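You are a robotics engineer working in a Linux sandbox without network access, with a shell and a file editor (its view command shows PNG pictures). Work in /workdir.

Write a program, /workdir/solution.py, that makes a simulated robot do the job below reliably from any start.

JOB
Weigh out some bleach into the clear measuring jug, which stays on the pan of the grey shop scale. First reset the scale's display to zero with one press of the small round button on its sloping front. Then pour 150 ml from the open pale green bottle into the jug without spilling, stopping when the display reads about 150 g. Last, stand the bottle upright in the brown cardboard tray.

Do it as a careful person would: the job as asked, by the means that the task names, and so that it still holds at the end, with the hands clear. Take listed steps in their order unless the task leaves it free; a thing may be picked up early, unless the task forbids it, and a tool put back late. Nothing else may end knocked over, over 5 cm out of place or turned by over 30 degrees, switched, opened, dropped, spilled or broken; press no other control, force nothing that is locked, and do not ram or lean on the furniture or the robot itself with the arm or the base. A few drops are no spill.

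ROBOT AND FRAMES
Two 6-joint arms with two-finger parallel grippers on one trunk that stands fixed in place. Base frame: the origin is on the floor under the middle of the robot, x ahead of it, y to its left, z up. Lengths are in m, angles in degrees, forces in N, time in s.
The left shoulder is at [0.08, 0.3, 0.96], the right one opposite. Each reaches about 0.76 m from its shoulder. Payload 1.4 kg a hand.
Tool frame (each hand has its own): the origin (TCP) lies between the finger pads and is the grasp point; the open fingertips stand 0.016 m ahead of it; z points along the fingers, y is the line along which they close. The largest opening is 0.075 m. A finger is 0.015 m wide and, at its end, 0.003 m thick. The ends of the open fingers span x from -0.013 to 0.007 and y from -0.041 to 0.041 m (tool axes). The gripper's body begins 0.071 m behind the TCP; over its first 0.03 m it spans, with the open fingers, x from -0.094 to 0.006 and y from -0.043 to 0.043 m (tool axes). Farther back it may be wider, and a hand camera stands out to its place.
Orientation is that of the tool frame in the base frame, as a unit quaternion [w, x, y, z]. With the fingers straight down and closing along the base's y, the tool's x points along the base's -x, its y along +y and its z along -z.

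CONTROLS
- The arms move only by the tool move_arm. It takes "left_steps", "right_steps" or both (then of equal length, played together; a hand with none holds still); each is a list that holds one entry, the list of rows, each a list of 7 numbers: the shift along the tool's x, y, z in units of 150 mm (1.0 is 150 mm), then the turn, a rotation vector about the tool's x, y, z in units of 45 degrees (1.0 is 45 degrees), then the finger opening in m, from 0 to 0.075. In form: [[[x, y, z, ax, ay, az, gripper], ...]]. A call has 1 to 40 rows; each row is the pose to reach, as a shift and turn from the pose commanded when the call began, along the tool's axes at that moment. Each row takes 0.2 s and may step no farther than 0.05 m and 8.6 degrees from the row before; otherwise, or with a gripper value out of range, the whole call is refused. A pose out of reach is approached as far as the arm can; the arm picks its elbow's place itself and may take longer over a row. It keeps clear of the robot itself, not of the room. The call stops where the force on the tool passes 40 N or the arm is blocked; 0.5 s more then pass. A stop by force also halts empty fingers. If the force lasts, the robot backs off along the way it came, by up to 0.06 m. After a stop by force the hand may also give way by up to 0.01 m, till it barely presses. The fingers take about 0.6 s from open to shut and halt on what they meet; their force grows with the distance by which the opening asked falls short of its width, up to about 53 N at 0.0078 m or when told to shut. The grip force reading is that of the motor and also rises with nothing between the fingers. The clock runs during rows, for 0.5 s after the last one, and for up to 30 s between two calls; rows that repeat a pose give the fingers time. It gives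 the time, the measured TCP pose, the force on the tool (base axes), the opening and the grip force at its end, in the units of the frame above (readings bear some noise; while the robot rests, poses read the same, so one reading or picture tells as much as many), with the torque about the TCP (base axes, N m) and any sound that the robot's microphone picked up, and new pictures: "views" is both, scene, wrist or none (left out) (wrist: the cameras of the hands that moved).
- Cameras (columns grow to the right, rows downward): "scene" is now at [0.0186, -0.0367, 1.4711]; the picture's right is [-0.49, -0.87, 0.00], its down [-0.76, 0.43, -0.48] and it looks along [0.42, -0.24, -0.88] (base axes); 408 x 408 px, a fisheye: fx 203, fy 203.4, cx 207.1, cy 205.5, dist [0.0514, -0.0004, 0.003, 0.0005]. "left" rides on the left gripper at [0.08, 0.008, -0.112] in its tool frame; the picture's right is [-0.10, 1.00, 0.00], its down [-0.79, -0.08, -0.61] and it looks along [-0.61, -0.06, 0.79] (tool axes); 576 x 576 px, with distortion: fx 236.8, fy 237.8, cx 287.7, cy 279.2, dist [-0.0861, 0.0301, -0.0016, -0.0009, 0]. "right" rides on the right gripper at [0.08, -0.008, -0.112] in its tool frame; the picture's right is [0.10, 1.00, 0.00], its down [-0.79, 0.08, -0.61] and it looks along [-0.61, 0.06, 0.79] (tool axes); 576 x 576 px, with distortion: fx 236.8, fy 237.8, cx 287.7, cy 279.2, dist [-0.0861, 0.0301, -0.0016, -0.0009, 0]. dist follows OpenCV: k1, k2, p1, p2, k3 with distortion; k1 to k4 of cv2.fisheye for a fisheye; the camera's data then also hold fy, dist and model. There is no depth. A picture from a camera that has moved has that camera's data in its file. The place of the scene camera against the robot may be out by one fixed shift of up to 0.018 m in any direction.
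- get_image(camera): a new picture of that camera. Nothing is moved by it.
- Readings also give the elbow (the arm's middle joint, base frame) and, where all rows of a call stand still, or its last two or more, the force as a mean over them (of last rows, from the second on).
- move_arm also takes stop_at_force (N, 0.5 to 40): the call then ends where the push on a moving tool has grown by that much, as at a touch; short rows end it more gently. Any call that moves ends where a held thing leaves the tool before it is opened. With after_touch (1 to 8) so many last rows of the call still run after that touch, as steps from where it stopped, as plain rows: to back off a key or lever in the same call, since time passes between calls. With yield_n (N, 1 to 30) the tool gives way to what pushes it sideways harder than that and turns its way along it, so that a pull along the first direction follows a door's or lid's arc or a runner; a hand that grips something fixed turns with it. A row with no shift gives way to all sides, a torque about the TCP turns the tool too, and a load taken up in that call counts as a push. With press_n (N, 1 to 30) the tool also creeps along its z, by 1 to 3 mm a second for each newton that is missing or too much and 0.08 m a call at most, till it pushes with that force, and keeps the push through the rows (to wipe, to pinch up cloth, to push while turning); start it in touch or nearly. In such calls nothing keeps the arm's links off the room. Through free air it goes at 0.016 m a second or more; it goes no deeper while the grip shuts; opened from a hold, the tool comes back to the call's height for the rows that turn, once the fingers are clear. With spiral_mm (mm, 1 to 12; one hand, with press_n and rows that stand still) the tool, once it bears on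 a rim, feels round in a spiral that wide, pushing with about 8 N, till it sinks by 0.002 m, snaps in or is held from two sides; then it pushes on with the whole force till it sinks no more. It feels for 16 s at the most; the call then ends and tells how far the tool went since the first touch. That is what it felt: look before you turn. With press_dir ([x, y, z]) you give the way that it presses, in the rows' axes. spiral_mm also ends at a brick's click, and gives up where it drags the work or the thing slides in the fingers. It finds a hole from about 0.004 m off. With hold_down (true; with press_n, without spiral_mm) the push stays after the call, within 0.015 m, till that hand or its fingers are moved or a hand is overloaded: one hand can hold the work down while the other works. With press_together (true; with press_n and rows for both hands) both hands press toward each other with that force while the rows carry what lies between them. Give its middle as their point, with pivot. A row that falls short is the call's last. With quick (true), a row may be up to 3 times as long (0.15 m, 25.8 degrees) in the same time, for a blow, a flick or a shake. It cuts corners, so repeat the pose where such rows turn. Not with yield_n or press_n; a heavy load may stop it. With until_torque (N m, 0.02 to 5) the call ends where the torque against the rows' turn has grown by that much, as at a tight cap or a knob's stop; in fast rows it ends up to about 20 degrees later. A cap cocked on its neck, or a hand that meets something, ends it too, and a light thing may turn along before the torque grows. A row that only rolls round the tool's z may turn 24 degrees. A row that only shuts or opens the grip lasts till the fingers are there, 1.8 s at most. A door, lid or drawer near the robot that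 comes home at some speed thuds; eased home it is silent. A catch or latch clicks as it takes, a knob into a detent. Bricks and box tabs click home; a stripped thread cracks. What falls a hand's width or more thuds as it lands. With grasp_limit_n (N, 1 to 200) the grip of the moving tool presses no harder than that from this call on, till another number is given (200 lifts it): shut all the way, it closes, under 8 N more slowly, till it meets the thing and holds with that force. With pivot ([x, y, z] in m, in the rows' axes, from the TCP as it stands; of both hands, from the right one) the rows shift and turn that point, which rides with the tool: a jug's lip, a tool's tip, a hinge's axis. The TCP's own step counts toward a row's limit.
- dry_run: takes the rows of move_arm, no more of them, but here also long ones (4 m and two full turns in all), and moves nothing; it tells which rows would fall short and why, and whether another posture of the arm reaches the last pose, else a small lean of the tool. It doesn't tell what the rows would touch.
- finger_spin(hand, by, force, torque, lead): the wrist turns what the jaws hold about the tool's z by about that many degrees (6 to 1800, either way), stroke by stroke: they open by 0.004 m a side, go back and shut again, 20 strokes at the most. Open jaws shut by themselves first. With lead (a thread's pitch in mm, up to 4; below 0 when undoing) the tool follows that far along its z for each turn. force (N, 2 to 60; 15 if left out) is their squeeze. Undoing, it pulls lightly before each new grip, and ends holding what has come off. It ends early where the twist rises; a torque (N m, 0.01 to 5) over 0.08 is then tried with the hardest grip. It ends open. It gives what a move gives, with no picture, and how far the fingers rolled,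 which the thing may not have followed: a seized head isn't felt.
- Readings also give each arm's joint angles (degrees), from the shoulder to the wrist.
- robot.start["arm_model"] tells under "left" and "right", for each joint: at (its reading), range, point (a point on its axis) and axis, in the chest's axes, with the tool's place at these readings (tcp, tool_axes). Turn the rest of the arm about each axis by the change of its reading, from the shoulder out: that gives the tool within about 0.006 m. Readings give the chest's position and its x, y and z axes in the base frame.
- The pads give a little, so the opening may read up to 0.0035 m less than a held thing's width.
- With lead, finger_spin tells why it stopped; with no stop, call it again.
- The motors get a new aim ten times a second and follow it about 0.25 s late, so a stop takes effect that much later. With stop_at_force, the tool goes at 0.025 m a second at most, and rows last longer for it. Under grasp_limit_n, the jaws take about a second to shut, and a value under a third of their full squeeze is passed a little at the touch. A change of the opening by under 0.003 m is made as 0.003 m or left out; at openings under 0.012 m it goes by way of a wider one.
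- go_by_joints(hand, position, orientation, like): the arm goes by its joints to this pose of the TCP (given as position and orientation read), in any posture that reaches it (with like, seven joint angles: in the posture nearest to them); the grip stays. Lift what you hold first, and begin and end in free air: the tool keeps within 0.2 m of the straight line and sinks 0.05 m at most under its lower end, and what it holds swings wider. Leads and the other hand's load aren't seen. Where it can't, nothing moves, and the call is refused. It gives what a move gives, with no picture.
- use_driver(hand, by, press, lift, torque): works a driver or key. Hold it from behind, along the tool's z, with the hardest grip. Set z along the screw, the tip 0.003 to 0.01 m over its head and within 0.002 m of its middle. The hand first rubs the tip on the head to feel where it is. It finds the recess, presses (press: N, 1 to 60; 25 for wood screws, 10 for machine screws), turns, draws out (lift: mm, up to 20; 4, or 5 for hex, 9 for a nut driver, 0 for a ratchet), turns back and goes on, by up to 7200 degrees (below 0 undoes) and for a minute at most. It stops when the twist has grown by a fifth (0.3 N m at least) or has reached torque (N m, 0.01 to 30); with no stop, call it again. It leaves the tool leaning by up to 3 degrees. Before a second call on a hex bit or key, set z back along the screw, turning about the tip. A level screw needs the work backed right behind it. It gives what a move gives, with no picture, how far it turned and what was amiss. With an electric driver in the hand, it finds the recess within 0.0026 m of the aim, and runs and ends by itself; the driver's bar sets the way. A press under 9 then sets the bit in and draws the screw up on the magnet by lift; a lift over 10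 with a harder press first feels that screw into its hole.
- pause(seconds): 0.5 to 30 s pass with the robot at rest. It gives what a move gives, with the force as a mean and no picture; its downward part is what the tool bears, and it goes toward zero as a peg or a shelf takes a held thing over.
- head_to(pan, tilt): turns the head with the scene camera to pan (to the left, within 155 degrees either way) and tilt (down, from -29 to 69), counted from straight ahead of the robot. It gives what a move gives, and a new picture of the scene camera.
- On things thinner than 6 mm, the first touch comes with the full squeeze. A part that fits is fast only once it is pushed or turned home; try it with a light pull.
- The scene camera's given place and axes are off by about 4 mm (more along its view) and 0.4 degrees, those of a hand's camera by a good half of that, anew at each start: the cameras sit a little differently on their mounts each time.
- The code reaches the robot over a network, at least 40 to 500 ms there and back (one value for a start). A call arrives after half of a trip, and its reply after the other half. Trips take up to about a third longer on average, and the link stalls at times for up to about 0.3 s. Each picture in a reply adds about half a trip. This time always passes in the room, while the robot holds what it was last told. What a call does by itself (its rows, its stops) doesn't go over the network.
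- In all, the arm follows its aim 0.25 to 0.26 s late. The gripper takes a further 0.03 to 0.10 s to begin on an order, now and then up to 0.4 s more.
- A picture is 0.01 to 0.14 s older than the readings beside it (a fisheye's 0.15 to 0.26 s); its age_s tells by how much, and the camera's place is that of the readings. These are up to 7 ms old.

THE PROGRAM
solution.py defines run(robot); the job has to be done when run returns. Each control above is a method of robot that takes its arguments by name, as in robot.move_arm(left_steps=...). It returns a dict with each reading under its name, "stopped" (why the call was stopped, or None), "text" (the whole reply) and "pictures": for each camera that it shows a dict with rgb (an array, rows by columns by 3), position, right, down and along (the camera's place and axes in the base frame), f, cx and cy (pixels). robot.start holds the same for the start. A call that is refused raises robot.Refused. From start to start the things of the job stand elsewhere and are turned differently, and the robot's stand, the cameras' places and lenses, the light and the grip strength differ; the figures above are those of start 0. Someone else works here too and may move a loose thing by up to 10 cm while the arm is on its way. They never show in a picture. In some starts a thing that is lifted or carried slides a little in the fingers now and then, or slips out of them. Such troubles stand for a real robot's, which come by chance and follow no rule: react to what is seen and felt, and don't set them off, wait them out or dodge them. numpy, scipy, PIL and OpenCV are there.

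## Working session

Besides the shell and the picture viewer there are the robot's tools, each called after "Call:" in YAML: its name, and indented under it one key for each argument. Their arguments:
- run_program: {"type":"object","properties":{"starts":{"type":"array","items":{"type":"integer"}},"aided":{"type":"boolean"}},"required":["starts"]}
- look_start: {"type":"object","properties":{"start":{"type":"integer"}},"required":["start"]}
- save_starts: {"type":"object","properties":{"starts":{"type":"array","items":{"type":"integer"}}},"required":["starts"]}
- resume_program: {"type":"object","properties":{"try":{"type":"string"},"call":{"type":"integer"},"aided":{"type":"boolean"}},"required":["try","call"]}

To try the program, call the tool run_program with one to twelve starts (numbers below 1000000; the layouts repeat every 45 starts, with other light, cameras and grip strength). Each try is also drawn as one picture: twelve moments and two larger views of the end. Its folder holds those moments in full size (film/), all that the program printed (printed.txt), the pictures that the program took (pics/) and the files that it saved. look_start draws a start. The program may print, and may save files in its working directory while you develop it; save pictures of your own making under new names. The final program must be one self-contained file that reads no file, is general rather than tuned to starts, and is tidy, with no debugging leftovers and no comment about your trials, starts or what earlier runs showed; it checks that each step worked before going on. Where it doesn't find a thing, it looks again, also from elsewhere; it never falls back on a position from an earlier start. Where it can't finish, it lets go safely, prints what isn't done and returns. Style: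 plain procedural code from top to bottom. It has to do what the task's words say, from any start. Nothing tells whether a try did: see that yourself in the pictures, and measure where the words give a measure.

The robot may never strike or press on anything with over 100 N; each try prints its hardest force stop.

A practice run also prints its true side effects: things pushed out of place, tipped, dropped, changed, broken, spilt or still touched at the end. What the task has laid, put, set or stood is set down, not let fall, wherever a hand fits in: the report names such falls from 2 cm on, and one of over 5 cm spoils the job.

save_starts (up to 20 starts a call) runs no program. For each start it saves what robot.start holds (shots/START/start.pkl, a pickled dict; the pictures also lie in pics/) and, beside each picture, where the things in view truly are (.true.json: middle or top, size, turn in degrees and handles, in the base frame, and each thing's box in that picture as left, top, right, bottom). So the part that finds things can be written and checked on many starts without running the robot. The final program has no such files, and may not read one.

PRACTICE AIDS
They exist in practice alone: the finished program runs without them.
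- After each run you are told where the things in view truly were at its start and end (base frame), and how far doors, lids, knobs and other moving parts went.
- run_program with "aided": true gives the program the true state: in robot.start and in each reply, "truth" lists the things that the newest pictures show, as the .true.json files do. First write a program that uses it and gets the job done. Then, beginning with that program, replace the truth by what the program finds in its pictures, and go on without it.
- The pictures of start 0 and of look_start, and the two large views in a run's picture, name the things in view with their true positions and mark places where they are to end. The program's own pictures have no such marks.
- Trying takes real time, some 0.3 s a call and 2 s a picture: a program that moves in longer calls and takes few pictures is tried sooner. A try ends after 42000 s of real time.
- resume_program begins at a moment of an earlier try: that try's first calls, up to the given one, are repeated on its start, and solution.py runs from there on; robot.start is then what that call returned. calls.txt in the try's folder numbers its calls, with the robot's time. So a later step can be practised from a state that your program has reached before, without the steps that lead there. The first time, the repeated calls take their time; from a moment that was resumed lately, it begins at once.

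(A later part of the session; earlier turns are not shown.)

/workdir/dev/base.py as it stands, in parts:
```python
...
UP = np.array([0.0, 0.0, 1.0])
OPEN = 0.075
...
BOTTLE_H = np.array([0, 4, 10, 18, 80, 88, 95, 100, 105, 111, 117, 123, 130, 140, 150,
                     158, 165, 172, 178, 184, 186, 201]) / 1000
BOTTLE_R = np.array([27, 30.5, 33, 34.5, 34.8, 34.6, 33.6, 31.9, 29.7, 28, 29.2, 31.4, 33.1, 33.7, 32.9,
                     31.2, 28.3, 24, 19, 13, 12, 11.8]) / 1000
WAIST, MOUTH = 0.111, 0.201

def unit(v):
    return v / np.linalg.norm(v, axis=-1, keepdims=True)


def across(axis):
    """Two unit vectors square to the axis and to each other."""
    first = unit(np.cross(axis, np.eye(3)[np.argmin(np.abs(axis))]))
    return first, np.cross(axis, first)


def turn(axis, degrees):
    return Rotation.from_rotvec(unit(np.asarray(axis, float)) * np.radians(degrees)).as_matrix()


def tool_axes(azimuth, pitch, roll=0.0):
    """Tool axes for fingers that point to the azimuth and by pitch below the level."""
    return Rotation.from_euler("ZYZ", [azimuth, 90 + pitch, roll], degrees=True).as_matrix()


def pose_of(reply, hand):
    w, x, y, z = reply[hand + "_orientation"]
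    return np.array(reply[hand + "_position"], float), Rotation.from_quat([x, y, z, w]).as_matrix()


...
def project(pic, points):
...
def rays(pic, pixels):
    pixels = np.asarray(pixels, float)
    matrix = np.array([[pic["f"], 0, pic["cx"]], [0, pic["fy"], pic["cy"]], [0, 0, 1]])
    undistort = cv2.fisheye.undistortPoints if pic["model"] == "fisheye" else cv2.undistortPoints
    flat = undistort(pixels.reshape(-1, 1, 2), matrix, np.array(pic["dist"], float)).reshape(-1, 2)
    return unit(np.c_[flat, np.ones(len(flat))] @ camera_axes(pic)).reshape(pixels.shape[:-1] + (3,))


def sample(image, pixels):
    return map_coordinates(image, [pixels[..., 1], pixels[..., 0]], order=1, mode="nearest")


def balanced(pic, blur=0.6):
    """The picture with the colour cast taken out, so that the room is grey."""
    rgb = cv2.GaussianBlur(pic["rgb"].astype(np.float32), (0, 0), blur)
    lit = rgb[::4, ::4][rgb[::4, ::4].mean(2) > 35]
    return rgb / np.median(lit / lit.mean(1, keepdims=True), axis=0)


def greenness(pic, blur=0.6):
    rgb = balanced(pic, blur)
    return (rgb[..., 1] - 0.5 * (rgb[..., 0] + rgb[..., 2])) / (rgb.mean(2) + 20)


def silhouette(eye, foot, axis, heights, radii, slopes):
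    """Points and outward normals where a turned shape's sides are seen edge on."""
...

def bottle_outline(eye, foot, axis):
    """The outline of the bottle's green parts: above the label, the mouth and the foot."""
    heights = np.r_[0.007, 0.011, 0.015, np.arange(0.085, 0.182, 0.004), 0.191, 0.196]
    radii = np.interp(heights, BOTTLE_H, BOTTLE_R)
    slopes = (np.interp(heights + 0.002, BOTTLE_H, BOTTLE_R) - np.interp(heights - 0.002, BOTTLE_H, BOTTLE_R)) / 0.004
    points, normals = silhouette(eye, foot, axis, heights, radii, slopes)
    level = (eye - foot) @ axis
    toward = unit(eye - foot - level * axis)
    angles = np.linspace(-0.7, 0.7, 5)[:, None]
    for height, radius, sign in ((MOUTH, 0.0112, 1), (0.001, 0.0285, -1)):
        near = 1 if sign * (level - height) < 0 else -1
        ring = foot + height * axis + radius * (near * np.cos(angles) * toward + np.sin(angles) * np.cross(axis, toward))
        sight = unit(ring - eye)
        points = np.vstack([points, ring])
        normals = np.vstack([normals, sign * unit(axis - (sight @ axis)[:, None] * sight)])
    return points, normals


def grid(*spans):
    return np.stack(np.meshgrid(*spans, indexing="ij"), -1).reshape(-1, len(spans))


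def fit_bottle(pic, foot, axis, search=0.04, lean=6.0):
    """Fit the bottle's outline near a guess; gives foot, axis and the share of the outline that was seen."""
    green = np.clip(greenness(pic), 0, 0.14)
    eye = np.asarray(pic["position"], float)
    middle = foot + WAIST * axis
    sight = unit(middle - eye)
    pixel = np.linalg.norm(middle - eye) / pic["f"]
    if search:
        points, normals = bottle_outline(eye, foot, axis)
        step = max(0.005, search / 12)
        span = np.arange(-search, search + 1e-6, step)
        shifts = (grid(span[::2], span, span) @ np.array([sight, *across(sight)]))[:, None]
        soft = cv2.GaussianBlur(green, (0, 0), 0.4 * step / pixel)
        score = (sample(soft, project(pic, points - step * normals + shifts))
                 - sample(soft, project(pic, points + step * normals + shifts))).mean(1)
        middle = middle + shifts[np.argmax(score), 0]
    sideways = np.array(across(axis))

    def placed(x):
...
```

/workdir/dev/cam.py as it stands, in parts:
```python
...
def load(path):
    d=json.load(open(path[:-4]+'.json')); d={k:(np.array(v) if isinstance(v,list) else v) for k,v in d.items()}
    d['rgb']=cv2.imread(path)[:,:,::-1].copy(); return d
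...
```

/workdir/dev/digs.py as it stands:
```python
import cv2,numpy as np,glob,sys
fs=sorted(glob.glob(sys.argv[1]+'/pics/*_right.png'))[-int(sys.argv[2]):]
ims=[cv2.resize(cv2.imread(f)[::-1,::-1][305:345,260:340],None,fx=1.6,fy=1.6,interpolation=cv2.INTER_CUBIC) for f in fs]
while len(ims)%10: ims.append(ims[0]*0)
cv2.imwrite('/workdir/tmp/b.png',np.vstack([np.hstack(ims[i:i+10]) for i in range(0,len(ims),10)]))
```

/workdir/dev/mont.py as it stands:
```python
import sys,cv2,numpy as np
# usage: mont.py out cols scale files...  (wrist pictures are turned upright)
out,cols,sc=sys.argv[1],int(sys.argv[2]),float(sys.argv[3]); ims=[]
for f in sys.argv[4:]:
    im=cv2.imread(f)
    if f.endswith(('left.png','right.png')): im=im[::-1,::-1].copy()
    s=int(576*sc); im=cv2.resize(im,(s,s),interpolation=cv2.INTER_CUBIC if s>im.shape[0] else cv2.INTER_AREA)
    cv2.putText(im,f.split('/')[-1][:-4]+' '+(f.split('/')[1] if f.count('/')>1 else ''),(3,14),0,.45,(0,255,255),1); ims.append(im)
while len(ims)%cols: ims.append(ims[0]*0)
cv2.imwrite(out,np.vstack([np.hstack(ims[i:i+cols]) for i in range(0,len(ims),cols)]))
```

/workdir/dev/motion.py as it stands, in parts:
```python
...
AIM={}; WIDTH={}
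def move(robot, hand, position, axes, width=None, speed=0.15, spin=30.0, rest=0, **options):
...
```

Call:
resume_program:
  try: "runs/008_start2"
  call: 89
  aided: true

```text
start 2: the program ran to its end; ended at 111 s after 57 calls; force stops 0; side effects: bleach tipped; bleach is still touched; picture: runs/009_start2/film.png
truly, at the start (base frame, m): shop scale tare button middle [0.496, -0.11, 0.884], slid to -0.0 (shut 0.0, open 0.002); yellow-stickered bleach bottle middle [0.679, 0.227, 0.92], turned 48.0 degrees; measuring jug middle [0.625, -0.05, 0.997], turned 0.0 degrees; tray top [0.673, -0.37, 0.824], turned -159.0 degrees; bleach tray middle [0.673, -0.37, 0.85], turned -159.0 degrees; shop scale middle [0.64, -0.05, 1.03], turned -90.0 degrees
truly, at the end (base frame, m): yellow-stickered bleach bottle middle [0.679, 0.053, 1.163], turned -29.0 degrees; measuring jug middle [0.625, -0.05, 0.997], turned 0.0 degrees; tray top [0.673, -0.37, 0.824], turned -159.0 degrees; shop scale middle [0.64, -0.05, 1.03], turned -90.0 degrees; bleach tray middle [0.673, -0.37, 0.85], turned -159.0 degrees
truly, parts that move: shop scale tare button slides from 0 (shut) to 2 (open) mm: -0 at the start, -0 to -0 on the way, -0 at the end
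ellow': ([0.674, 0.054, 1.15], 81)}
l t 79.5 p [0.657 0.029 1.177] err [  2.2  -4.4 -45.1] [ 1.5  6.6 -0.2] F [-3.2, 1.9, -5.4] w 0.0605 48.1   
89.0 {'yellow': ([0.675, 0.054, 1.152], 82)}
l t 80.3 p [0.658 0.029 1.178] err [  3.   -3.9 -45. ] [ 1.5  6.5 -0.3] F [1.6, -0.7, -3.6] w 0.0605 48.5   
90.0 {'yellow': ([0.676, 0.053, 1.153], 83)}
l t 81.2 p [0.658 0.028 1.18 ] err [  3.3  -4.5 -45.1] [ 1.4  6.6 -0.2] F [-5.1, 2.0, -4.7] w 0.0605 48.5   
91.0 {'yellow': ([0.676, 0.053, 1.155], 84)}
l t 82.0 p [0.658 0.028 1.181] err [  2.9  -5.  -45.1] [ 1.3  6.6 -0.3] F [-11.0, 5.6, -9.5] w 0.0605 48.0   
92.0 {'yellow': ([0.677, 0.053, 1.157], 85)}
l t 82.9 p [0.659 0.028 1.183] err [  3.2  -5.  -44.4] [ 1.5  6.5 -0.2] F [2.1, -1.7, -1.4] w 0.0605 47.9   
93.0 {'yellow': ([0.677, 0.053, 1.159], 86)}
l t 83.8 p [0.659 0.028 1.186] err [  3.5  -4.5 -43. ] [ 1.5  6.3 -0.2] F [0.5, 0.2, -3.4] w 0.0605 48.5   
94.0 {'yellow': ([0.678, 0.052, 1.162], 87)}
l t 84.6 p [0.659 0.027 1.187] err [  3.4  -4.9 -43. ] [ 1.6  6.3 -0.2] F [-7.2, 4.5, -7.1] w 0.0605 48.1   
95.0 {'yellow': ([0.678, 0.052, 1.165], 88)}
l t 85.5 p [0.659 0.027 1.189] err [  3.1  -5.  -42.5] [ 1.6  6.2 -0.1] F [-6.9, 4.6, -6.6] w 0.0605 48.1   
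96.0 {'yellow': ([0.679, 0.052, 1.167], 89)}
l t 86.3 p [0.659 0.027 1.193] err [  3.1  -4.9 -39.6] [ 1.3  6.  -0.3] F [0.1, 0.8, -1.8] w 0.0605 47.6   
97.0 {'yellow': ([0.679, 0.052, 1.171], 90)}
l t 87.1 p [0.659 0.027 1.196] err [  3.1  -4.8 -38.2] [ 1.2  5.7 -0.1] F [-6.9, 4.6, -5.4] w 0.0605 47.8   
98.0 {'yellow': ([0.679, 0.052, 1.175], 91)}
l t 88.0 p [0.659 0.026 1.201] err [  3.   -4.7 -34.6] [ 1.3  5.2 -0.1] F [-6.0, 4.5, -6.7] w 0.0605 48.2   
99.0 {'yellow': ([0.68, 0.052, 1.181], 92)}
l t 88.8 p [0.659 0.026 1.204] err [  2.8  -4.5 -33. ] [ 1.1  5.  -0.1] F [1.6, -0.6, -1.1] w 0.0605 47.4   
100.0 {'yellow': ([0.68, 0.051, 1.184], 93)}
l t 89.7 p [0.66  0.026 1.207] err [  3.1  -4.4 -31.6] [ 1.4  4.6 -0. ] F [-7.8, 5.4, -6.4] w 0.0605 48.3   
101.0 {'yellow': ([0.68, 0.051, 1.188], 94)}
l t 90.5 p [0.66  0.026 1.209] err [  3.1  -4.  -30.9] [ 1.3  4.4 -0.1] F [-9.6, 5.9, -6.9] w 0.0605 47.5   
102.0 {'yellow': ([0.681, 0.051, 1.19], 95)}
l t 91.4 p [0.659 0.026 1.217] err [  2.5  -3.2 -24.1] [ 0.7  3.7 -0. ] F [-5.6, 3.7, -6.0] w 0.0605 47.4   
103.0 {'yellow': ([0.68, 0.051, 1.199], 96)}
93.0
94.7
96.3
97.9
99.5
101.2
102.8
104.5
l t 106.0 p [0.661 0.029 1.19 ] err [  6.9  -4.5 -26.8] [1.7 2.8 0. ] F [10.7, -8.6, 3.8] w 0.0602 46.9   
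110.5
```

```bash
cd /workdir; python3 dev/digs.py runs/009_start2 28;  P=runs/009_start2/pics; python3 dev/mont.py tmp/a.png 2 1 $(ls $P/*_right.png | tail -13 | head -1) $(ls $P/*_right.png | tail -1) 
```

```text
(no output)
```

View /workdir/tmp/b.png

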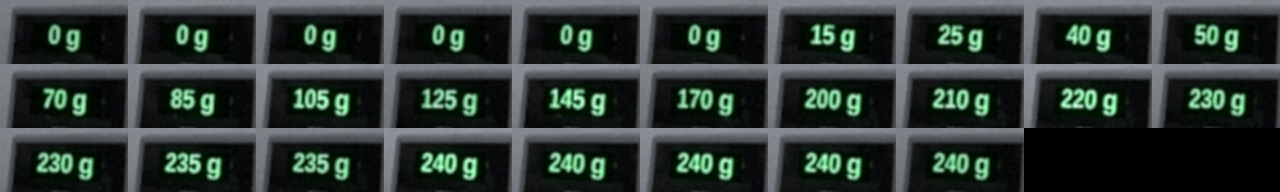

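View /workdir/tmp/a.png

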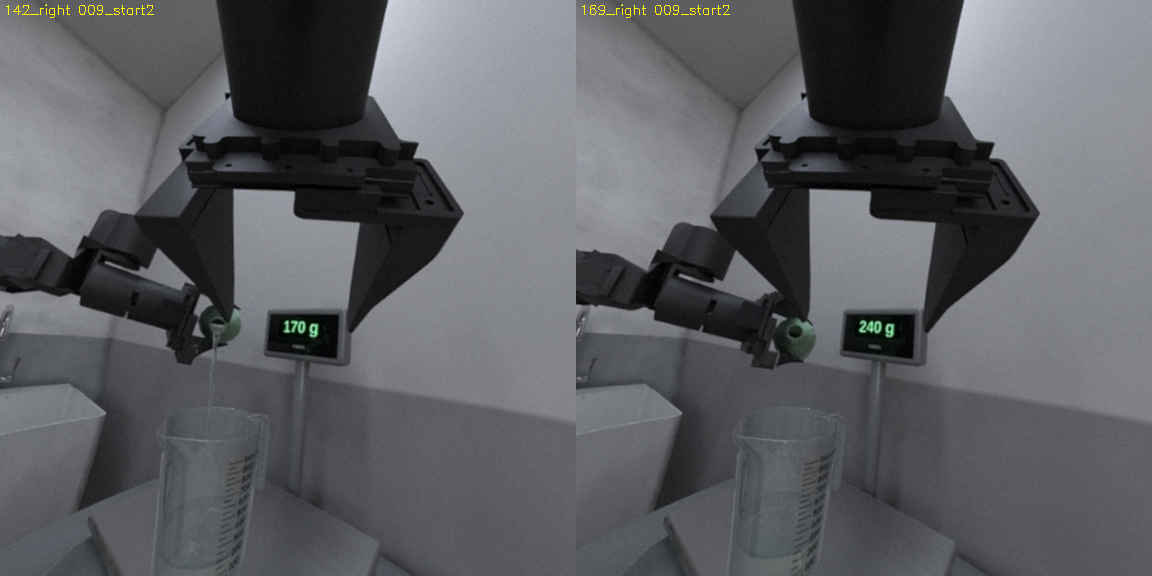

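```bash
cd /workdir
ls runs dev
```

```text
dev:
base.py
cam.py
digs.py
kin.py
lib0.py
mont.py
motion.py

runs:
002_start1
005_start2
006_start2
007_start2
008_start2
009_start2
```

```bash
cd /workdir; cat dev/base.py dev/motion.py > solution.py; cat >> solution.py <<'EOF'
import pickle
def run(robot):
    np.set_printoptions(precision=4,suppress=True,linewidth=200)
    r=robot.start
    for h in ('left','right'): AIM[h]=pose_of(r,h); WIDTH[h]=OPEN
    L=[]
    robot.head_to(pan=0,tilt=45)
    move(robot,'left',[.42,.12,1.12],tool_axes(-15,25))
    move(robot,'right',[.36,-.14,1.13],tool_axes(60,25))
    r=move(robot,'right',[.36,-.04,1.18],tool_axes(80,15),views='both'); L.append(r)
    r=move(robot,'right',[.38,-.06,1.13],tool_axes(80,25),views='both'); L.append(r)
    pickle.dump(L,open('log.pkl','wb'))
    for p,az,pi in [([.51,.27,.94],52,20),([.53,.28,.94],51,15),([.54,.29,.94],51,15),([.55,.30,.94],51,10)]:
        R=tool_axes(az,pi); a=AIM['right']
        d=a[1].T@(np.array(p)-a[0]); v=np.degrees(Rotation.from_matrix(a[1].T@R).as_rotvec())
        print(np.hypot(p[0]-.06,p[1]+.3),pi,robot.dry_run(right_steps=[[[*(d/.15).tolist(),*(v/45).tolist(),.075]]])['text'])
EOF
fc-list 2>/dev/null | head -20; find / -name "*.ttf" -o -name "*.otf" 2>/dev/null | grep -v proc | head -30
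```

```text
(no output)
```

Call:
run_program:
  starts: [2]
  aided: true

```text
start 2: the program ran to its end; ended at 14 s after 9 calls; force stops 0; side effects: none; picture: runs/010_start2/film.png
truly, at the start (base frame, m): shop scale tare button middle [0.496, -0.11, 0.884], slid to -0.0 (shut 0.0, open 0.002); yellow-stickered bleach bottle middle [0.679, 0.227, 0.92], turned 48.0 degrees; measuring jug middle [0.625, -0.05, 0.997], turned 0.0 degrees; tray top [0.673, -0.37, 0.824], turned -159.0 degrees; bleach tray middle [0.673, -0.37, 0.85], turned -159.0 degrees; shop scale middle [0.64, -0.05, 1.03], turned -90.0 degrees
truly, at the end (base frame, m): yellow-stickered bleach bottle middle [0.679, 0.227, 0.92], turned 48.0 degrees; measuring jug middle [0.625, -0.05, 0.997], turned 0.0 degrees; tray top [0.673, -0.37, 0.824], turned -159.0 degrees; shop scale middle [0.64, -0.05, 1.03], turned -90.0 degrees
truly, parts that move: shop scale tare button slides from 0 (shut) to 2 (open) mm: -0 at the start, -0 to -0 on the way, -0 at the end
l t 5.2 p [0.421 0.12  1.117] err [ 0.9  0.5 -2.8] [0.  1.  0.2] F [2.8, -0.7, 1.8] w 0.075 0.0   
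r t 10.2 p [ 0.36  -0.143  1.126] err [-0.2 -3.2 -4.2] [-0.3  1.2 -0.6] F [0.8, -0.5, -0.3] w 0.075 0.1   
r t 12.0 p [ 0.36  -0.044  1.179] err [-0.3 -4.2 -1.4] [-0.5  0.2 -0.6] F [-3.9, -0.8, -3.8] w 0.075 0.0   
r t 13.2 p [ 0.377 -0.06   1.132] err [-3.2  0.2  1.8] [ 0.6 -0.1  0.3] F [-5.5, -0.4, -5.4] w 0.075 0.0   
0.7262231062146123 20 right hand would fall short: row 1 (row 1: the arm would meet the other arm; short by 0.151 m and 10.0 degrees; no clear posture reaches the last pose from here; it does with the tool turned by [12.0, -9.0, 0.0] degrees about the base axes)
0.7465252842335617 15 right hand would fall short: row 1 (row 1: the arm would meet the other arm; short by 0.152 m and 11.0 degrees; no clear posture reaches the last pose from here; it does with the tool turned by [23.0, -19.0, 0.0] degrees about the base axes)
0.7605918747922568 15 right hand would fall short: row 1 (row 1: the arm would meet the other arm; short by 0.159 m and 11.0 degrees; no clear posture reaches the last pose from here)
0.7746612162745725 10 right hand would fall short: row 1 (row 1: the arm would meet the other arm; short by 0.165 m and 12.0 degrees; no clear posture reaches the last pose from here)
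```

```bash
cd /workdir
cat > tmp/t6.py <<'EOF'
import sys,pickle; sys.path.insert(0,'dev')
from base import *
L=pickle.load(open('runs/010_start2/log.pkl','rb')); outs=[]
for r in L:
    p,R=pose_of(r,'left'); pic=r['pictures']['right']
    z,x=np.meshgrid(np.arange(-.22,.06,.0004),np.arange(-.13,.14,.0004))
    uv=project(pic,p+z[...,None]*R[:,2]+x[...,None]*R[:,0]).astype(np.float32)
    im=np.clip(cv2.remap(pic['rgb'],uv[...,0],uv[...,1],cv2.INTER_CUBIC)*2.0,0,255).astype(np.uint8)
    for v in np.arange(-.2,.05,.02): cv2.line(im,(int((v+.22)/.0004),0),(int((v+.22)/.0004),700),(255,255,0) if abs(v)<1e-6 else (90,120,200))
    for v in np.arange(-.12,.13,.02): cv2.line(im,(0,int((v+.13)/.0004)),(700,int((v+.13)/.0004)),(255,255,0) if abs(v)<1e-6 else (90,120,200))
    outs.append(im); print(R.T@(pic['position']-p))
cv2.imwrite('tmp/a.png',np.hstack(outs)[:,:,::-1])
EOF
python3 tmp/t6.py
```

```text
[-0.0115244  -0.30319288 -0.00644493]
[ 0.00215701 -0.31943821  0.02587175]
```

View /workdir/tmp/a.png

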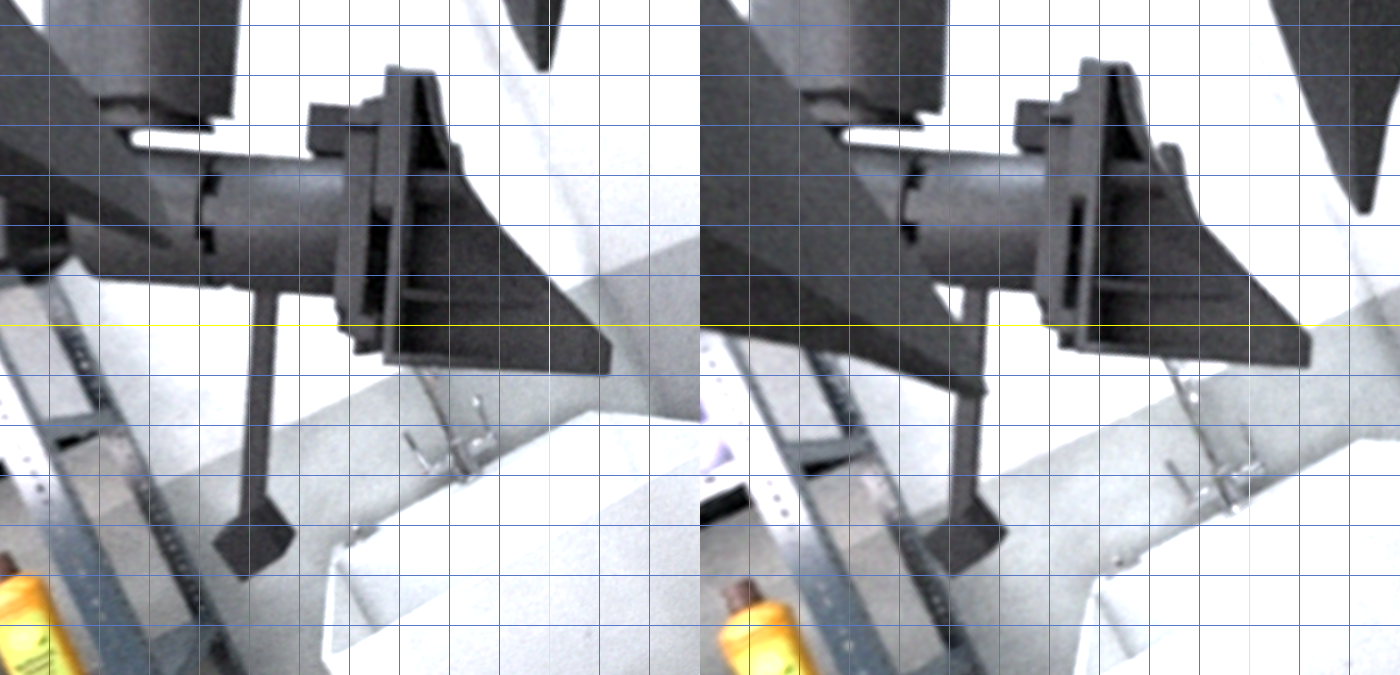

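```bash
cd /workdir; cat > tmp/t7.py <<'EOF'
import sys,pickle; sys.path.insert(0,'dev')
from base import *
from cam import load
def plane(pic,o,a,b,ra,rb,res=.0008):
    A,B=np.meshgrid(np.arange(*ra,res),np.arange(*rb,res))
    uv=project(pic,np.array(o)+A[...,None]*np.array(a)+B[...,None]*np.array(b)).astype(np.float32)
    im=np.clip(cv2.remap(pic['rgb'],uv[...,0],uv[...,1],cv2.INTER_CUBIC)*1.5,0,255).astype(np.uint8)
    for v in np.arange(-.4,.4,.04):
        x=int((v-ra[0])/res); y=int((v-rb[0])/res); c=(255,255,0) if abs(v)<1e-6 else (90,120,255)
        cv2.line(im,(x,0),(x,2000),c); cv2.line(im,(0,y),(2000,y),c)
    return im
sc=[.64,-.05]
s=load('runs/010_start2/pics/001_scene.png'); w=load('runs/005_start2/pics/009_right.png'); w2=load('runs/006_start2/pics/002_right.png')
o=[plane(s,sc+[.925],[0,-1,0],[-1,0,0],(-.22,.22),(-.2,.24)), plane(w,sc+[.82],[0,-1,0],[-1,0,0],(-.22,.22),(-.2,.24)), plane(w2,[.496,-.05,.882],[0,-1,0],[-.86,0,-.51],(-.22,.22),(-.2,.24))]
cv2.imwrite('tmp/a.png',np.hstack(o)[:,:,::-1])
EOF
python3 tmp/t7.py
```

```text
(no output)
```

View /workdir/tmp/a.png

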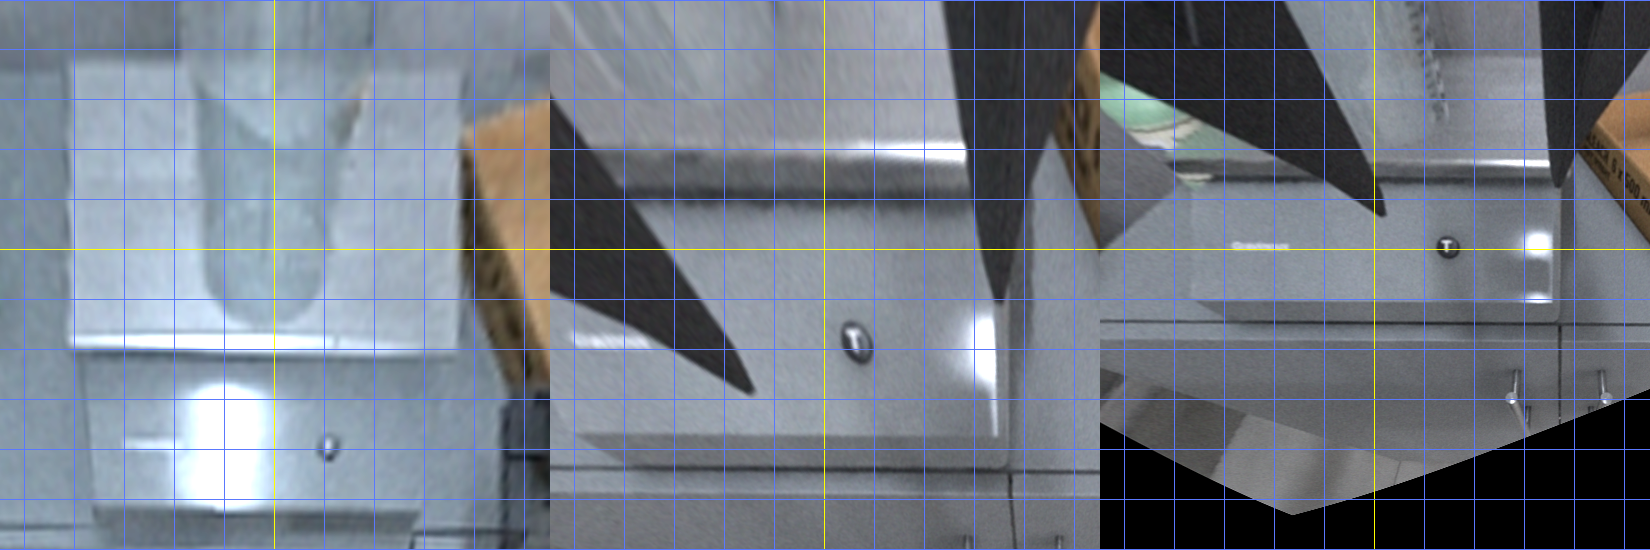

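```bash
cd /workdir
cat > dev/scene.py <<'EOF'


def brownness(pic):
    rgb = balanced(pic)
    return (rgb[..., 0] - rgb[..., 2]) / (rgb.mean(2) + 20)


def log_grey(pic, blur):
    return np.log(cv2.GaussianBlur(pic["rgb"].astype(np.float32).mean(2), (0, 0), blur) + 15)


def find_digits(pic):
    """The pixel at the middle of the display's glowing digits, or None."""
    rgb = balanced(pic, 1.0)
    glow = (rgb[..., 1] - np.maximum(rgb[..., 0], rgb[..., 2])) * (cv2.erode(rgb[..., 1], np.ones((15, 15))) < 45)
    glow *= greenness(pic, 2.0) > 0.24
    pooled = cv2.GaussianBlur(glow, (0, 0), pic["f"] / 40)
    if pooled.max() < 4:
        return None
    _, labels = cv2.connectedComponents((pooled > 0.25 * pooled.max()).astype(np.uint8))
    rows, columns = np.nonzero(labels == labels.flat[np.argmax(pooled)])
    return np.average(np.c_[columns, rows], axis=0, weights=np.clip(glow[rows, columns], 1e-3, None))


def outline(corners, count):
    """Points along a closed outline, with the direction of the outline at each."""
    corners = np.asarray(corners, float)
    sides = np.roll(corners, -1, axis=0) - corners
    parts = np.linspace(0.06, 0.94, count)[:, None]
    return (corners[:, None] + parts * sides[:, None]).reshape(-1, 3), np.repeat(unit(sides), count, axis=0)


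def edge_steps(pic, image, points, tangents, gap=1.0):
    """The step of the image across each of the model's edges."""
    pixels = project(pic, points)
    normals = unit(project(pic, points + 0.002 * tangents) - pixels)[..., ::-1] * [gap, -gap]
    return sample(image, pixels + normals) - sample(image, pixels - normals)


def find_scale(pic):
    """The point on the counter under the scale's middle, from the display and the edges of the pan, or None."""
    digits = find_digits(pic)
    if digits is None:
        return None
    sight = rays(pic, digits)
    places = pic["position"] + np.arange(0.55, 1.15, 0.003)[:, None] * sight - DIGITS
    places = places[np.abs(places[:, 2] - COUNTER) < 0.04]
    if not len(places):
        return None
    shifts = grid([0.0], np.arange(-0.006, 0.007, 0.003), [-0.003, 0, 0.003])
    places = (places[:, None] + shifts).reshape(-1, 3)
    points, tangents = outline(PAN, 14)
    steps = edge_steps(pic, log_grey(pic, 0.7), places[:, None] + points, tangents)
    score = np.abs(np.tanh(steps / 0.15).reshape(len(places), 4, -1).mean(2)) @ [1, 2, 1, 1] / 5
    return places[np.argmax(score)], score.max()
EOF
cat > tmp/t8.py <<'EOF'
import sys,json; sys.path.insert(0,'dev')
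from cam import load
exec(open('dev/base.py').read()+open('dev/scene.py').read())
np.set_printoptions(precision=1,suppress=True,linewidth=170)
COUNTER=.82; DIGITS=np.array([.14,0,.387])
# average rectified views after aligning on the digits, to refine the model
acc=[];acc2=[]
for s in range(48):
    p=load(f'shots/{s}/pics/000_scene.png'); T={t['name']:t for t in json.load(open(f'shots/{s}/pics/000_scene.true.json'))['things']}
    sc=np.array(T['shop scale']['centre']); sc[2]=.82
    PAN=[[-.082,.16,.105],[-.082,-.16,.105],[.145,-.16,.105],[.145,.16,.105]]
    PAN=np.roll(PAN,1,axis=0)
    pl,q=find_scale(p); e=(pl-sc)*1000; acc.append(e); acc2.append(q)
    if s<48 and (np.abs(e).max()>20 or q<.35): print(s,e,'%.2f'%q)
    A,B=np.meshgrid(np.arange(-.22,.22,.001),np.arange(-.22,.26,.001))
    uv=project(p,pl+np.stack([-B,-A,A*0+.105],-1)).astype(np.float32)
    im=cv2.remap(p['rgb'],uv[...,0],uv[...,1],cv2.INTER_CUBIC).astype(float)
    uv=project(p,pl+np.stack([-B,-A,A*0+.25],-1)).astype(np.float32)
    im2=cv2.remap(p['rgb'],uv[...,0],uv[...,1],cv2.INTER_CUBIC).astype(float)
    tot=np.hstack([im,im2]) if s==0 else tot+np.hstack([im,im2])
acc=np.array(acc); print(acc.mean(0),acc.std(0),min(acc2),np.median(acc2))
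im=cv2.resize(np.clip((tot/48-40)*2,0,255).astype(np.uint8),None,fx=1.5,fy=1.5)
for o in (0,660):
  for v in np.arange(-.2,.21,.04):
    c=(255,255,0) if abs(v)<1e-6 else (90,120,255); x=int((v+.22)*1500)
    cv2.line(im,(o+x,0),(o+x,12),c); cv2.line(im,(o+x,324),(o+x,336),c); cv2.line(im,(o+324,x),(o+336,x),c)
cv2.imwrite('tmp/a.png',im[:,:,::-1])
EOF
python3 tmp/t8.py
```

```text
4 [-23.7   4.3  -1.6] 0.78
5 [-20.5   8.3  -2.8] 0.79
12 [-24.4  -1.5   6.6] 0.75
33 [-29.4  11.3   2.4] 0.86
[-7.3  2.  -2. ] [9.  7.9 4.3] 0.6952938139438629 0.7806325912475586
```

View /workdir/tmp/a.png

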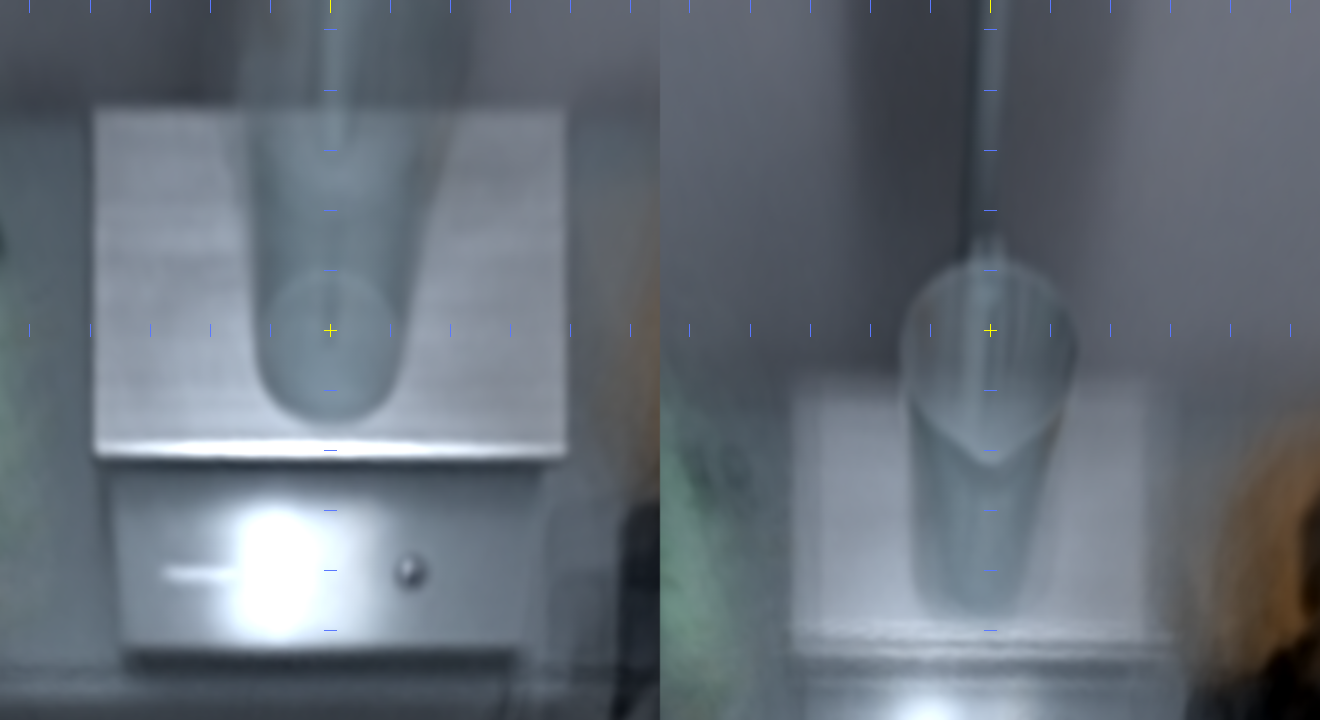

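```bash
cd /workdir; python3 - <<'EOF'
s=open('dev/base.py').read()
i=s.index('def bottle_outline'); s=s[:i]
s=s.replace('''WAIST, MOUTH = 0.111, 0.201
''','''WAIST, MOUTH = 0.111, 0.201
LABEL = (0.0225, 0.0795)

# The scale, from the point on the counter under its middle.
COUNTER = 0.82
DIGITS = np.array([0.133, 0.0, 0.385])
PAN = np.array([[0.141, 0.158, 0.103], [-0.09, 0.158, 0.103], [-0.09, -0.158, 0.103], [0.141, -0.158, 0.103]])
TRAY_HALF, TRAY_HEIGHT = np.array([0.15, 0.10]), 0.06

''')
s+='''def bottle_outline(eye, foot, axis):
    """The borders of the bottle's green parts, with normals that point away from the green."""
    heights = np.r_[0.008, 0.013, 0.018, np.arange(0.085, 0.182, 0.004), 0.191, 0.196]
    radii = np.interp(heights, BOTTLE_H, BOTTLE_R)
    slopes = (np.interp(heights + 0.002, BOTTLE_H, BOTTLE_R) - np.interp(heights - 0.002, BOTTLE_H, BOTTLE_R)) / 0.004
    points, normals = silhouette(eye, foot, axis, heights, radii, slopes)
    level = (eye - foot) @ axis
    toward = unit(eye - foot - level * axis)
    angles = np.linspace(-0.9, 0.9, 7)[:, None]
    for height, radius, facing, sign in ((MOUTH, 0.0112, np.sign(MOUTH - level), 1), (0.001, 0.0285, np.sign(level), -1),
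                                         (LABEL[0], 0.0348, 1, 1), (LABEL[1], 0.0348, 1, -1)):
        ring = foot + height * axis + radius * (facing * np.cos(angles) * toward + np.sin(angles) * np.cross(axis, toward))
        sight = unit(ring - eye)
        points = np.vstack([points, ring])
        normals = np.vstack([normals, sign * unit(axis - (sight @ axis)[:, None] * sight)])
    return points, normals


def grid(*spans):
    return np.stack(np.meshgrid(*spans, indexing="ij"), -1).reshape(-1, len(spans))


def best_bottle_shift(pic, green, foot, axis, shifts, band):
    """The shift of the bottle that puts most green just inside its outline and least just outside, with that contrast."""
    points, normals = bottle_outline(pic["position"], foot, axis)
    soft = cv2.GaussianBlur(green, (0, 0), 0.4 * band * pic["f"] / np.linalg.norm(foot + WAIST * axis - pic["position"]))
    moved = points + shifts[:, None]
    score = (sample(soft, project(pic, moved - band * normals)) - sample(soft, project(pic, moved + band * normals))).mean(1)
    return shifts[np.argmax(score)], score.max()


def fit_bottle(pic, foot, axis, search=0.03, lean=5.0):
    """Fit the bottle's outline near a guess; gives foot, axis and the share of the outline that was seen."""
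    green = np.clip(greenness(pic), 0, 0.14)
    eye = pic["position"]
    step = max(0.004, search / 10)
    span = np.arange(-search, search + 1e-6, step)
    sight = unit(foot + WAIST * axis - eye)
    shifts = grid(span[::2], span, span) @ np.array([sight, *across(sight)])
    middle = foot + WAIST * axis + best_bottle_shift(pic, green, foot, axis, shifts, step)[0]
    pixel = np.linalg.norm(middle - eye) / pic["f"]
    sideways = np.array(across(axis))

    def placed(x):
        tipped = unit(axis + x[3:] @ sideways)
        return middle + x[:3] - WAIST * tipped, tipped

    x = np.zeros(5)
    for reach in (0.012, 0.008, 0.005, 0.003):
        points, normals = bottle_outline(eye, *placed(x))
        pixels = project(pic, points)
        outward = unit(project(pic, points + 0.001 * normals) - pixels)
        offsets = np.linspace(-1, 1, 33) * max(reach / pixel, 2.0)
        lines = pixels[:, None] + offsets[:, None] * outward[:, None]
        drop = sample(green, lines - 1.5 * outward[:, None]) - sample(green, lines + 1.5 * outward[:, None])
        best = np.argmax(drop * (1 - 0.25 * np.linspace(-1, 1, 33) ** 2), axis=1)
        weight = np.clip(drop - 0.7 * drop[np.arange(len(best)), best, None], 0, None)
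        weight *= np.abs(offsets - offsets[best, None]) < 2.5
        edges = pixels + ((weight @ offsets) / (weight.sum(1) + 1e-9))[:, None] * outward
        seen = (drop.max(1) > 0.045) & np.all((edges > 2) & (edges < green.shape[0] - 3), axis=1)

        def misfit(x):
            gaps = ((project(pic, bottle_outline(eye, *placed(x))[0]) - edges) * outward).sum(1)
            return np.r_[gaps * seen, np.degrees(x[3:]) / lean, x[:3] / 0.05]

        fit = least_squares(misfit, x, loss="cauchy", f_scale=max(0.7, 0.25 * reach / pixel),
                            x_scale=[0.01, 0.01, 0.01, 0.1, 0.1], max_nfev=12)
        x = fit.x
    return *placed(x), float(np.mean(seen & (np.abs(fit.fun[:-5]) < 0.6 + 0.0007 / pixel)))
'''
open('dev/base.py','w').write(s)
EOF
cat >> dev/scene.py <<'EOF'


def counter_map(scale, step):
    """Points on the counter's top, by rows along x and columns along y."""
    xs, ys = np.arange(-0.26, 0.34, step), np.arange(-0.8, 0.5, step)
    return scale + grid(xs, ys, [0.0]).reshape(len(xs), len(ys), 3)


def find_standing_bottle(pic, scale):
    """The foot of the upright bottle on the counter in a scene picture, or None."""
    green = np.clip(greenness(pic), 0, 0.14)
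    feet = counter_map(scale, 0.01).reshape(-1, 3)
    score = sum(sample(green, project(pic, feet + height * UP)) for height in (0.1, 0.12, 0.14, 0.16, 0.18, 0.195))
    score -= 3 * sample(green, project(pic, feet + 0.25 * UP)) + 2 * sample(green, project(pic, feet + 0.03 * UP))
    score[np.linalg.norm(project(pic, feet + 0.15 * UP) - project(pic, scale + DIGITS), axis=1) < 25] = 0
    foot = feet[np.argmax(score)]
    span = np.arange(-0.05, 0.051, 0.002)
    shift, contrast = best_bottle_shift(pic, green, foot, UP, grid(span, span, [0.0]), 0.005)
    return foot + shift, contrast


def find_tray(pic, scale):
    """The middle of the tray on the counter and the azimuth of its long side, or None."""
    step = 0.005
    ground = counter_map(scale, step)
    brown = np.clip((brownness(pic) - 0.15) / 0.2, 0, 1)
    covered = np.minimum(sample(brown, project(pic, ground)), sample(brown, project(pic, ground + TRAY_HEIGHT * UP)))
    span = np.arange(-42, 43) * step
    offsets = grid(span, span, [0.0])
    best = (0.0, None, None)
    for azimuth in range(0, 180, 3):
        outside = (np.abs((offsets @ turn(UP, azimuth))[:, :2]) - TRAY_HALF).max(1).reshape(len(span), -1)
        inside = np.clip(0.5 - outside / step, 0, 1)
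        kernel = (inside - (1 - inside) * (outside < 0.03)) / inside.sum()
        score = cv2.filter2D(covered, -1, kernel, borderType=cv2.BORDER_CONSTANT)
        if score.max() > best[0]:
            best = (score.max(), ground.reshape(-1, 3)[np.argmax(score)], azimuth)
    return best
EOF
cat > tmp/t9.py <<'EOF'
import sys,json,time; sys.path.insert(0,'dev')
from cam import load
exec(open('dev/base.py').read()+open('dev/scene.py').read())
np.set_printoptions(precision=0,suppress=True,linewidth=170)
E=[];B=[];TT=[]
for s in range(48):
    p=load(f'shots/{s}/pics/000_scene.png'); T={t['name']:t for t in json.load(open(f'shots/{s}/pics/000_scene.true.json'))['things']}
    sc=np.array(T['shop scale']['centre']); sc[2]=.82
    pl,q=find_scale(p); e=(pl-sc)*1000; E.append(e)
    t=time.time(); f,c=find_standing_bottle(p,pl); t1=time.time()-t
    b=np.array(T['yellow-stickered bleach bottle']['centre']) if 'yellow-stickered bleach bottle' in T else np.zeros(3)
    eb=((f-pl)-(b-sc))[:2]*1000
    sco,tc,az=find_tray(p,pl); tr=T.get('bleach tray'); et=((tc-pl)-(np.array(tr['centre'])-sc))[:2]*1000; ea=(az-tr['yaw']+90)%180-90
    if c>.045: B.append(eb)
    if np.abs(eb).max()>9 or c<.05 or s<12: print(s,'bottle',eb,'%.3f'%c,'tray',et,ea,'%.2f'%sco,'%.2f %.2f'%(t1,time.time()-t))
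print(np.mean(E,0),np.std(E,0),np.mean(B,0),np.std(B,0))
np.set_printoptions(precision=1)
for f in ['005_start2/pics/004_left','005_start2/pics/006_left','005_start2/pics/008_left']+['006_start2/pics/0%d_left'%k for k in (18,19,21,22,23,24,25,26)]:
    p=load('runs/'+f+'.png'); g=np.array([.68,.229,.845]) if '26' not in f else np.array([.57,.155,.94])
    foot,ax,q=fit_bottle(p,g,UP,search=.03)
    print(f,(foot+WAIST*ax)*1000,np.degrees(ax[:2]).round(1),round(q,2))
EOF
python3 tmp/t9.py
```

```text
0 bottle [15.  4.] 0.068 tray [ 2. 10.] -4.0 0.16 0.06 0.19
1 bottle [6. 2.] 0.065 tray [14. -1.] 1.0 0.31 0.06 0.19
2 bottle [11.  3.] 0.061 tray [7. 5.] -3.0 0.47 0.05 0.18
3 bottle [8. 1.] 0.062 tray [ 1. 19.] -5.0 0.24 0.05 0.17
4 bottle [6. 1.] 0.062 tray [28.  2.] 3.0 0.17 0.05 0.18
5 bottle [ 9. -1.] 0.066 tray [37. 78.] 68.0 0.24 0.05 0.18
6 bottle [5. 1.] 0.064 tray [ 6. -4.] -1.0 0.40 0.05 0.17
7 bottle [9. 3.] 0.064 tray [6. 3.] 0.0 0.14 0.05 0.18
8 bottle [11.  3.] 0.072 tray [14.  5.] 5.0 0.47 0.05 0.17
9 bottle [7. 2.] 0.063 tray [-28.  57.] -59.0 0.16 0.05 0.18
10 bottle [6. 1.] 0.065 tray [-195.   33.] -36.0 0.02 0.05 0.17
11 bottle [10.  1.] 0.065 tray [ 18. 105.] 54.0 0.33 0.04 0.18
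12 bottle [10.  1.] 0.058 tray [6. 9.] -2.0 0.15 0.05 0.19
13 bottle [10.  4.] 0.069 tray [-135.   62.] 81.0 0.10 0.06 0.19
15 bottle [10.  1.] 0.058 tray [24. 44.] 18.0 0.24 0.05 0.18
20 bottle [ -5. -67.] 0.005 tray [38. 44.] -21.0 0.38 0.05 0.19
22 bottle [9. 2.] 0.065 tray [5. 0.] -1.0 0.27 0.04 0.18
29 bottle [10.  5.] 0.064 tray [-110.   84.] -82.0 0.13 0.05 0.19
30 bottle [9. 1.] 0.063 tray [11.  5.] 1.0 0.34 0.05 0.19
32 bottle [9. 2.] 0.073 tray [-22.  41.] 18.0 0.12 0.05 0.18
34 bottle [  9. -45.] 0.019 tray [6. 3.] -3.0 0.55 0.05 0.18
41 bottle [10.  3.] 0.063 tray [39. 51.] 25.0 0.36 0.04 0.18
43 bottle [14. -1.] 0.061 tray [ 8. 23.] 4.0 0.63 0.04 0.16
44 bottle [10.  3.] 0.069 tray [-48.  52.] -71.0 0.17 0.04 0.15
46 bottle [10.  6.] 0.065 tray [ 9. -1.] 1.0 0.31 0.05 0.16
47 bottle [9. 5.] 0.066 tray [12.  0.] 0.0 0.43 0.04 0.17
[-2.  3.  1.] [9. 8. 4.] [8. 2.] [2. 2.]
005_start2/pics/004_left [683.8 215.5 956.5] [-1.8 -2.8] 0.9
005_start2/pics/006_left [682.  219.6 957.2] [-1.1 -3.5] 0.91
005_start2/pics/008_left [681.7 220.2 953.1] [-1.1 -3.6] 0.85
006_start2/pics/018_left [680.5 221.3 958.1] [-0.7 -3.6] 0.9
006_start2/pics/019_left [680.4 221.6 955.6] [-0.9 -3.5] 0.95
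006_start2/pics/021_left [680.7 222.8 953.3] [-1.4 -3.4] 0.88
006_start2/pics/022_left [683.6 223.3 954.3] [-4.9 -2.6] 0.39
006_start2/pics/023_left [682.4 224.8 950.1] [-6.  -1.3] 0.52
006_start2/pics/024_left [688.5 221.6 951.7] [-7.4 -2.3] 0.4
006_start2/pics/025_left [686.3 221.5 953.1] [-6.2 -3.4] 0.48
006_start2/pics/026_left [ 580.8  150.5 1046.7] [-0.3 -1.7] 0.4
```

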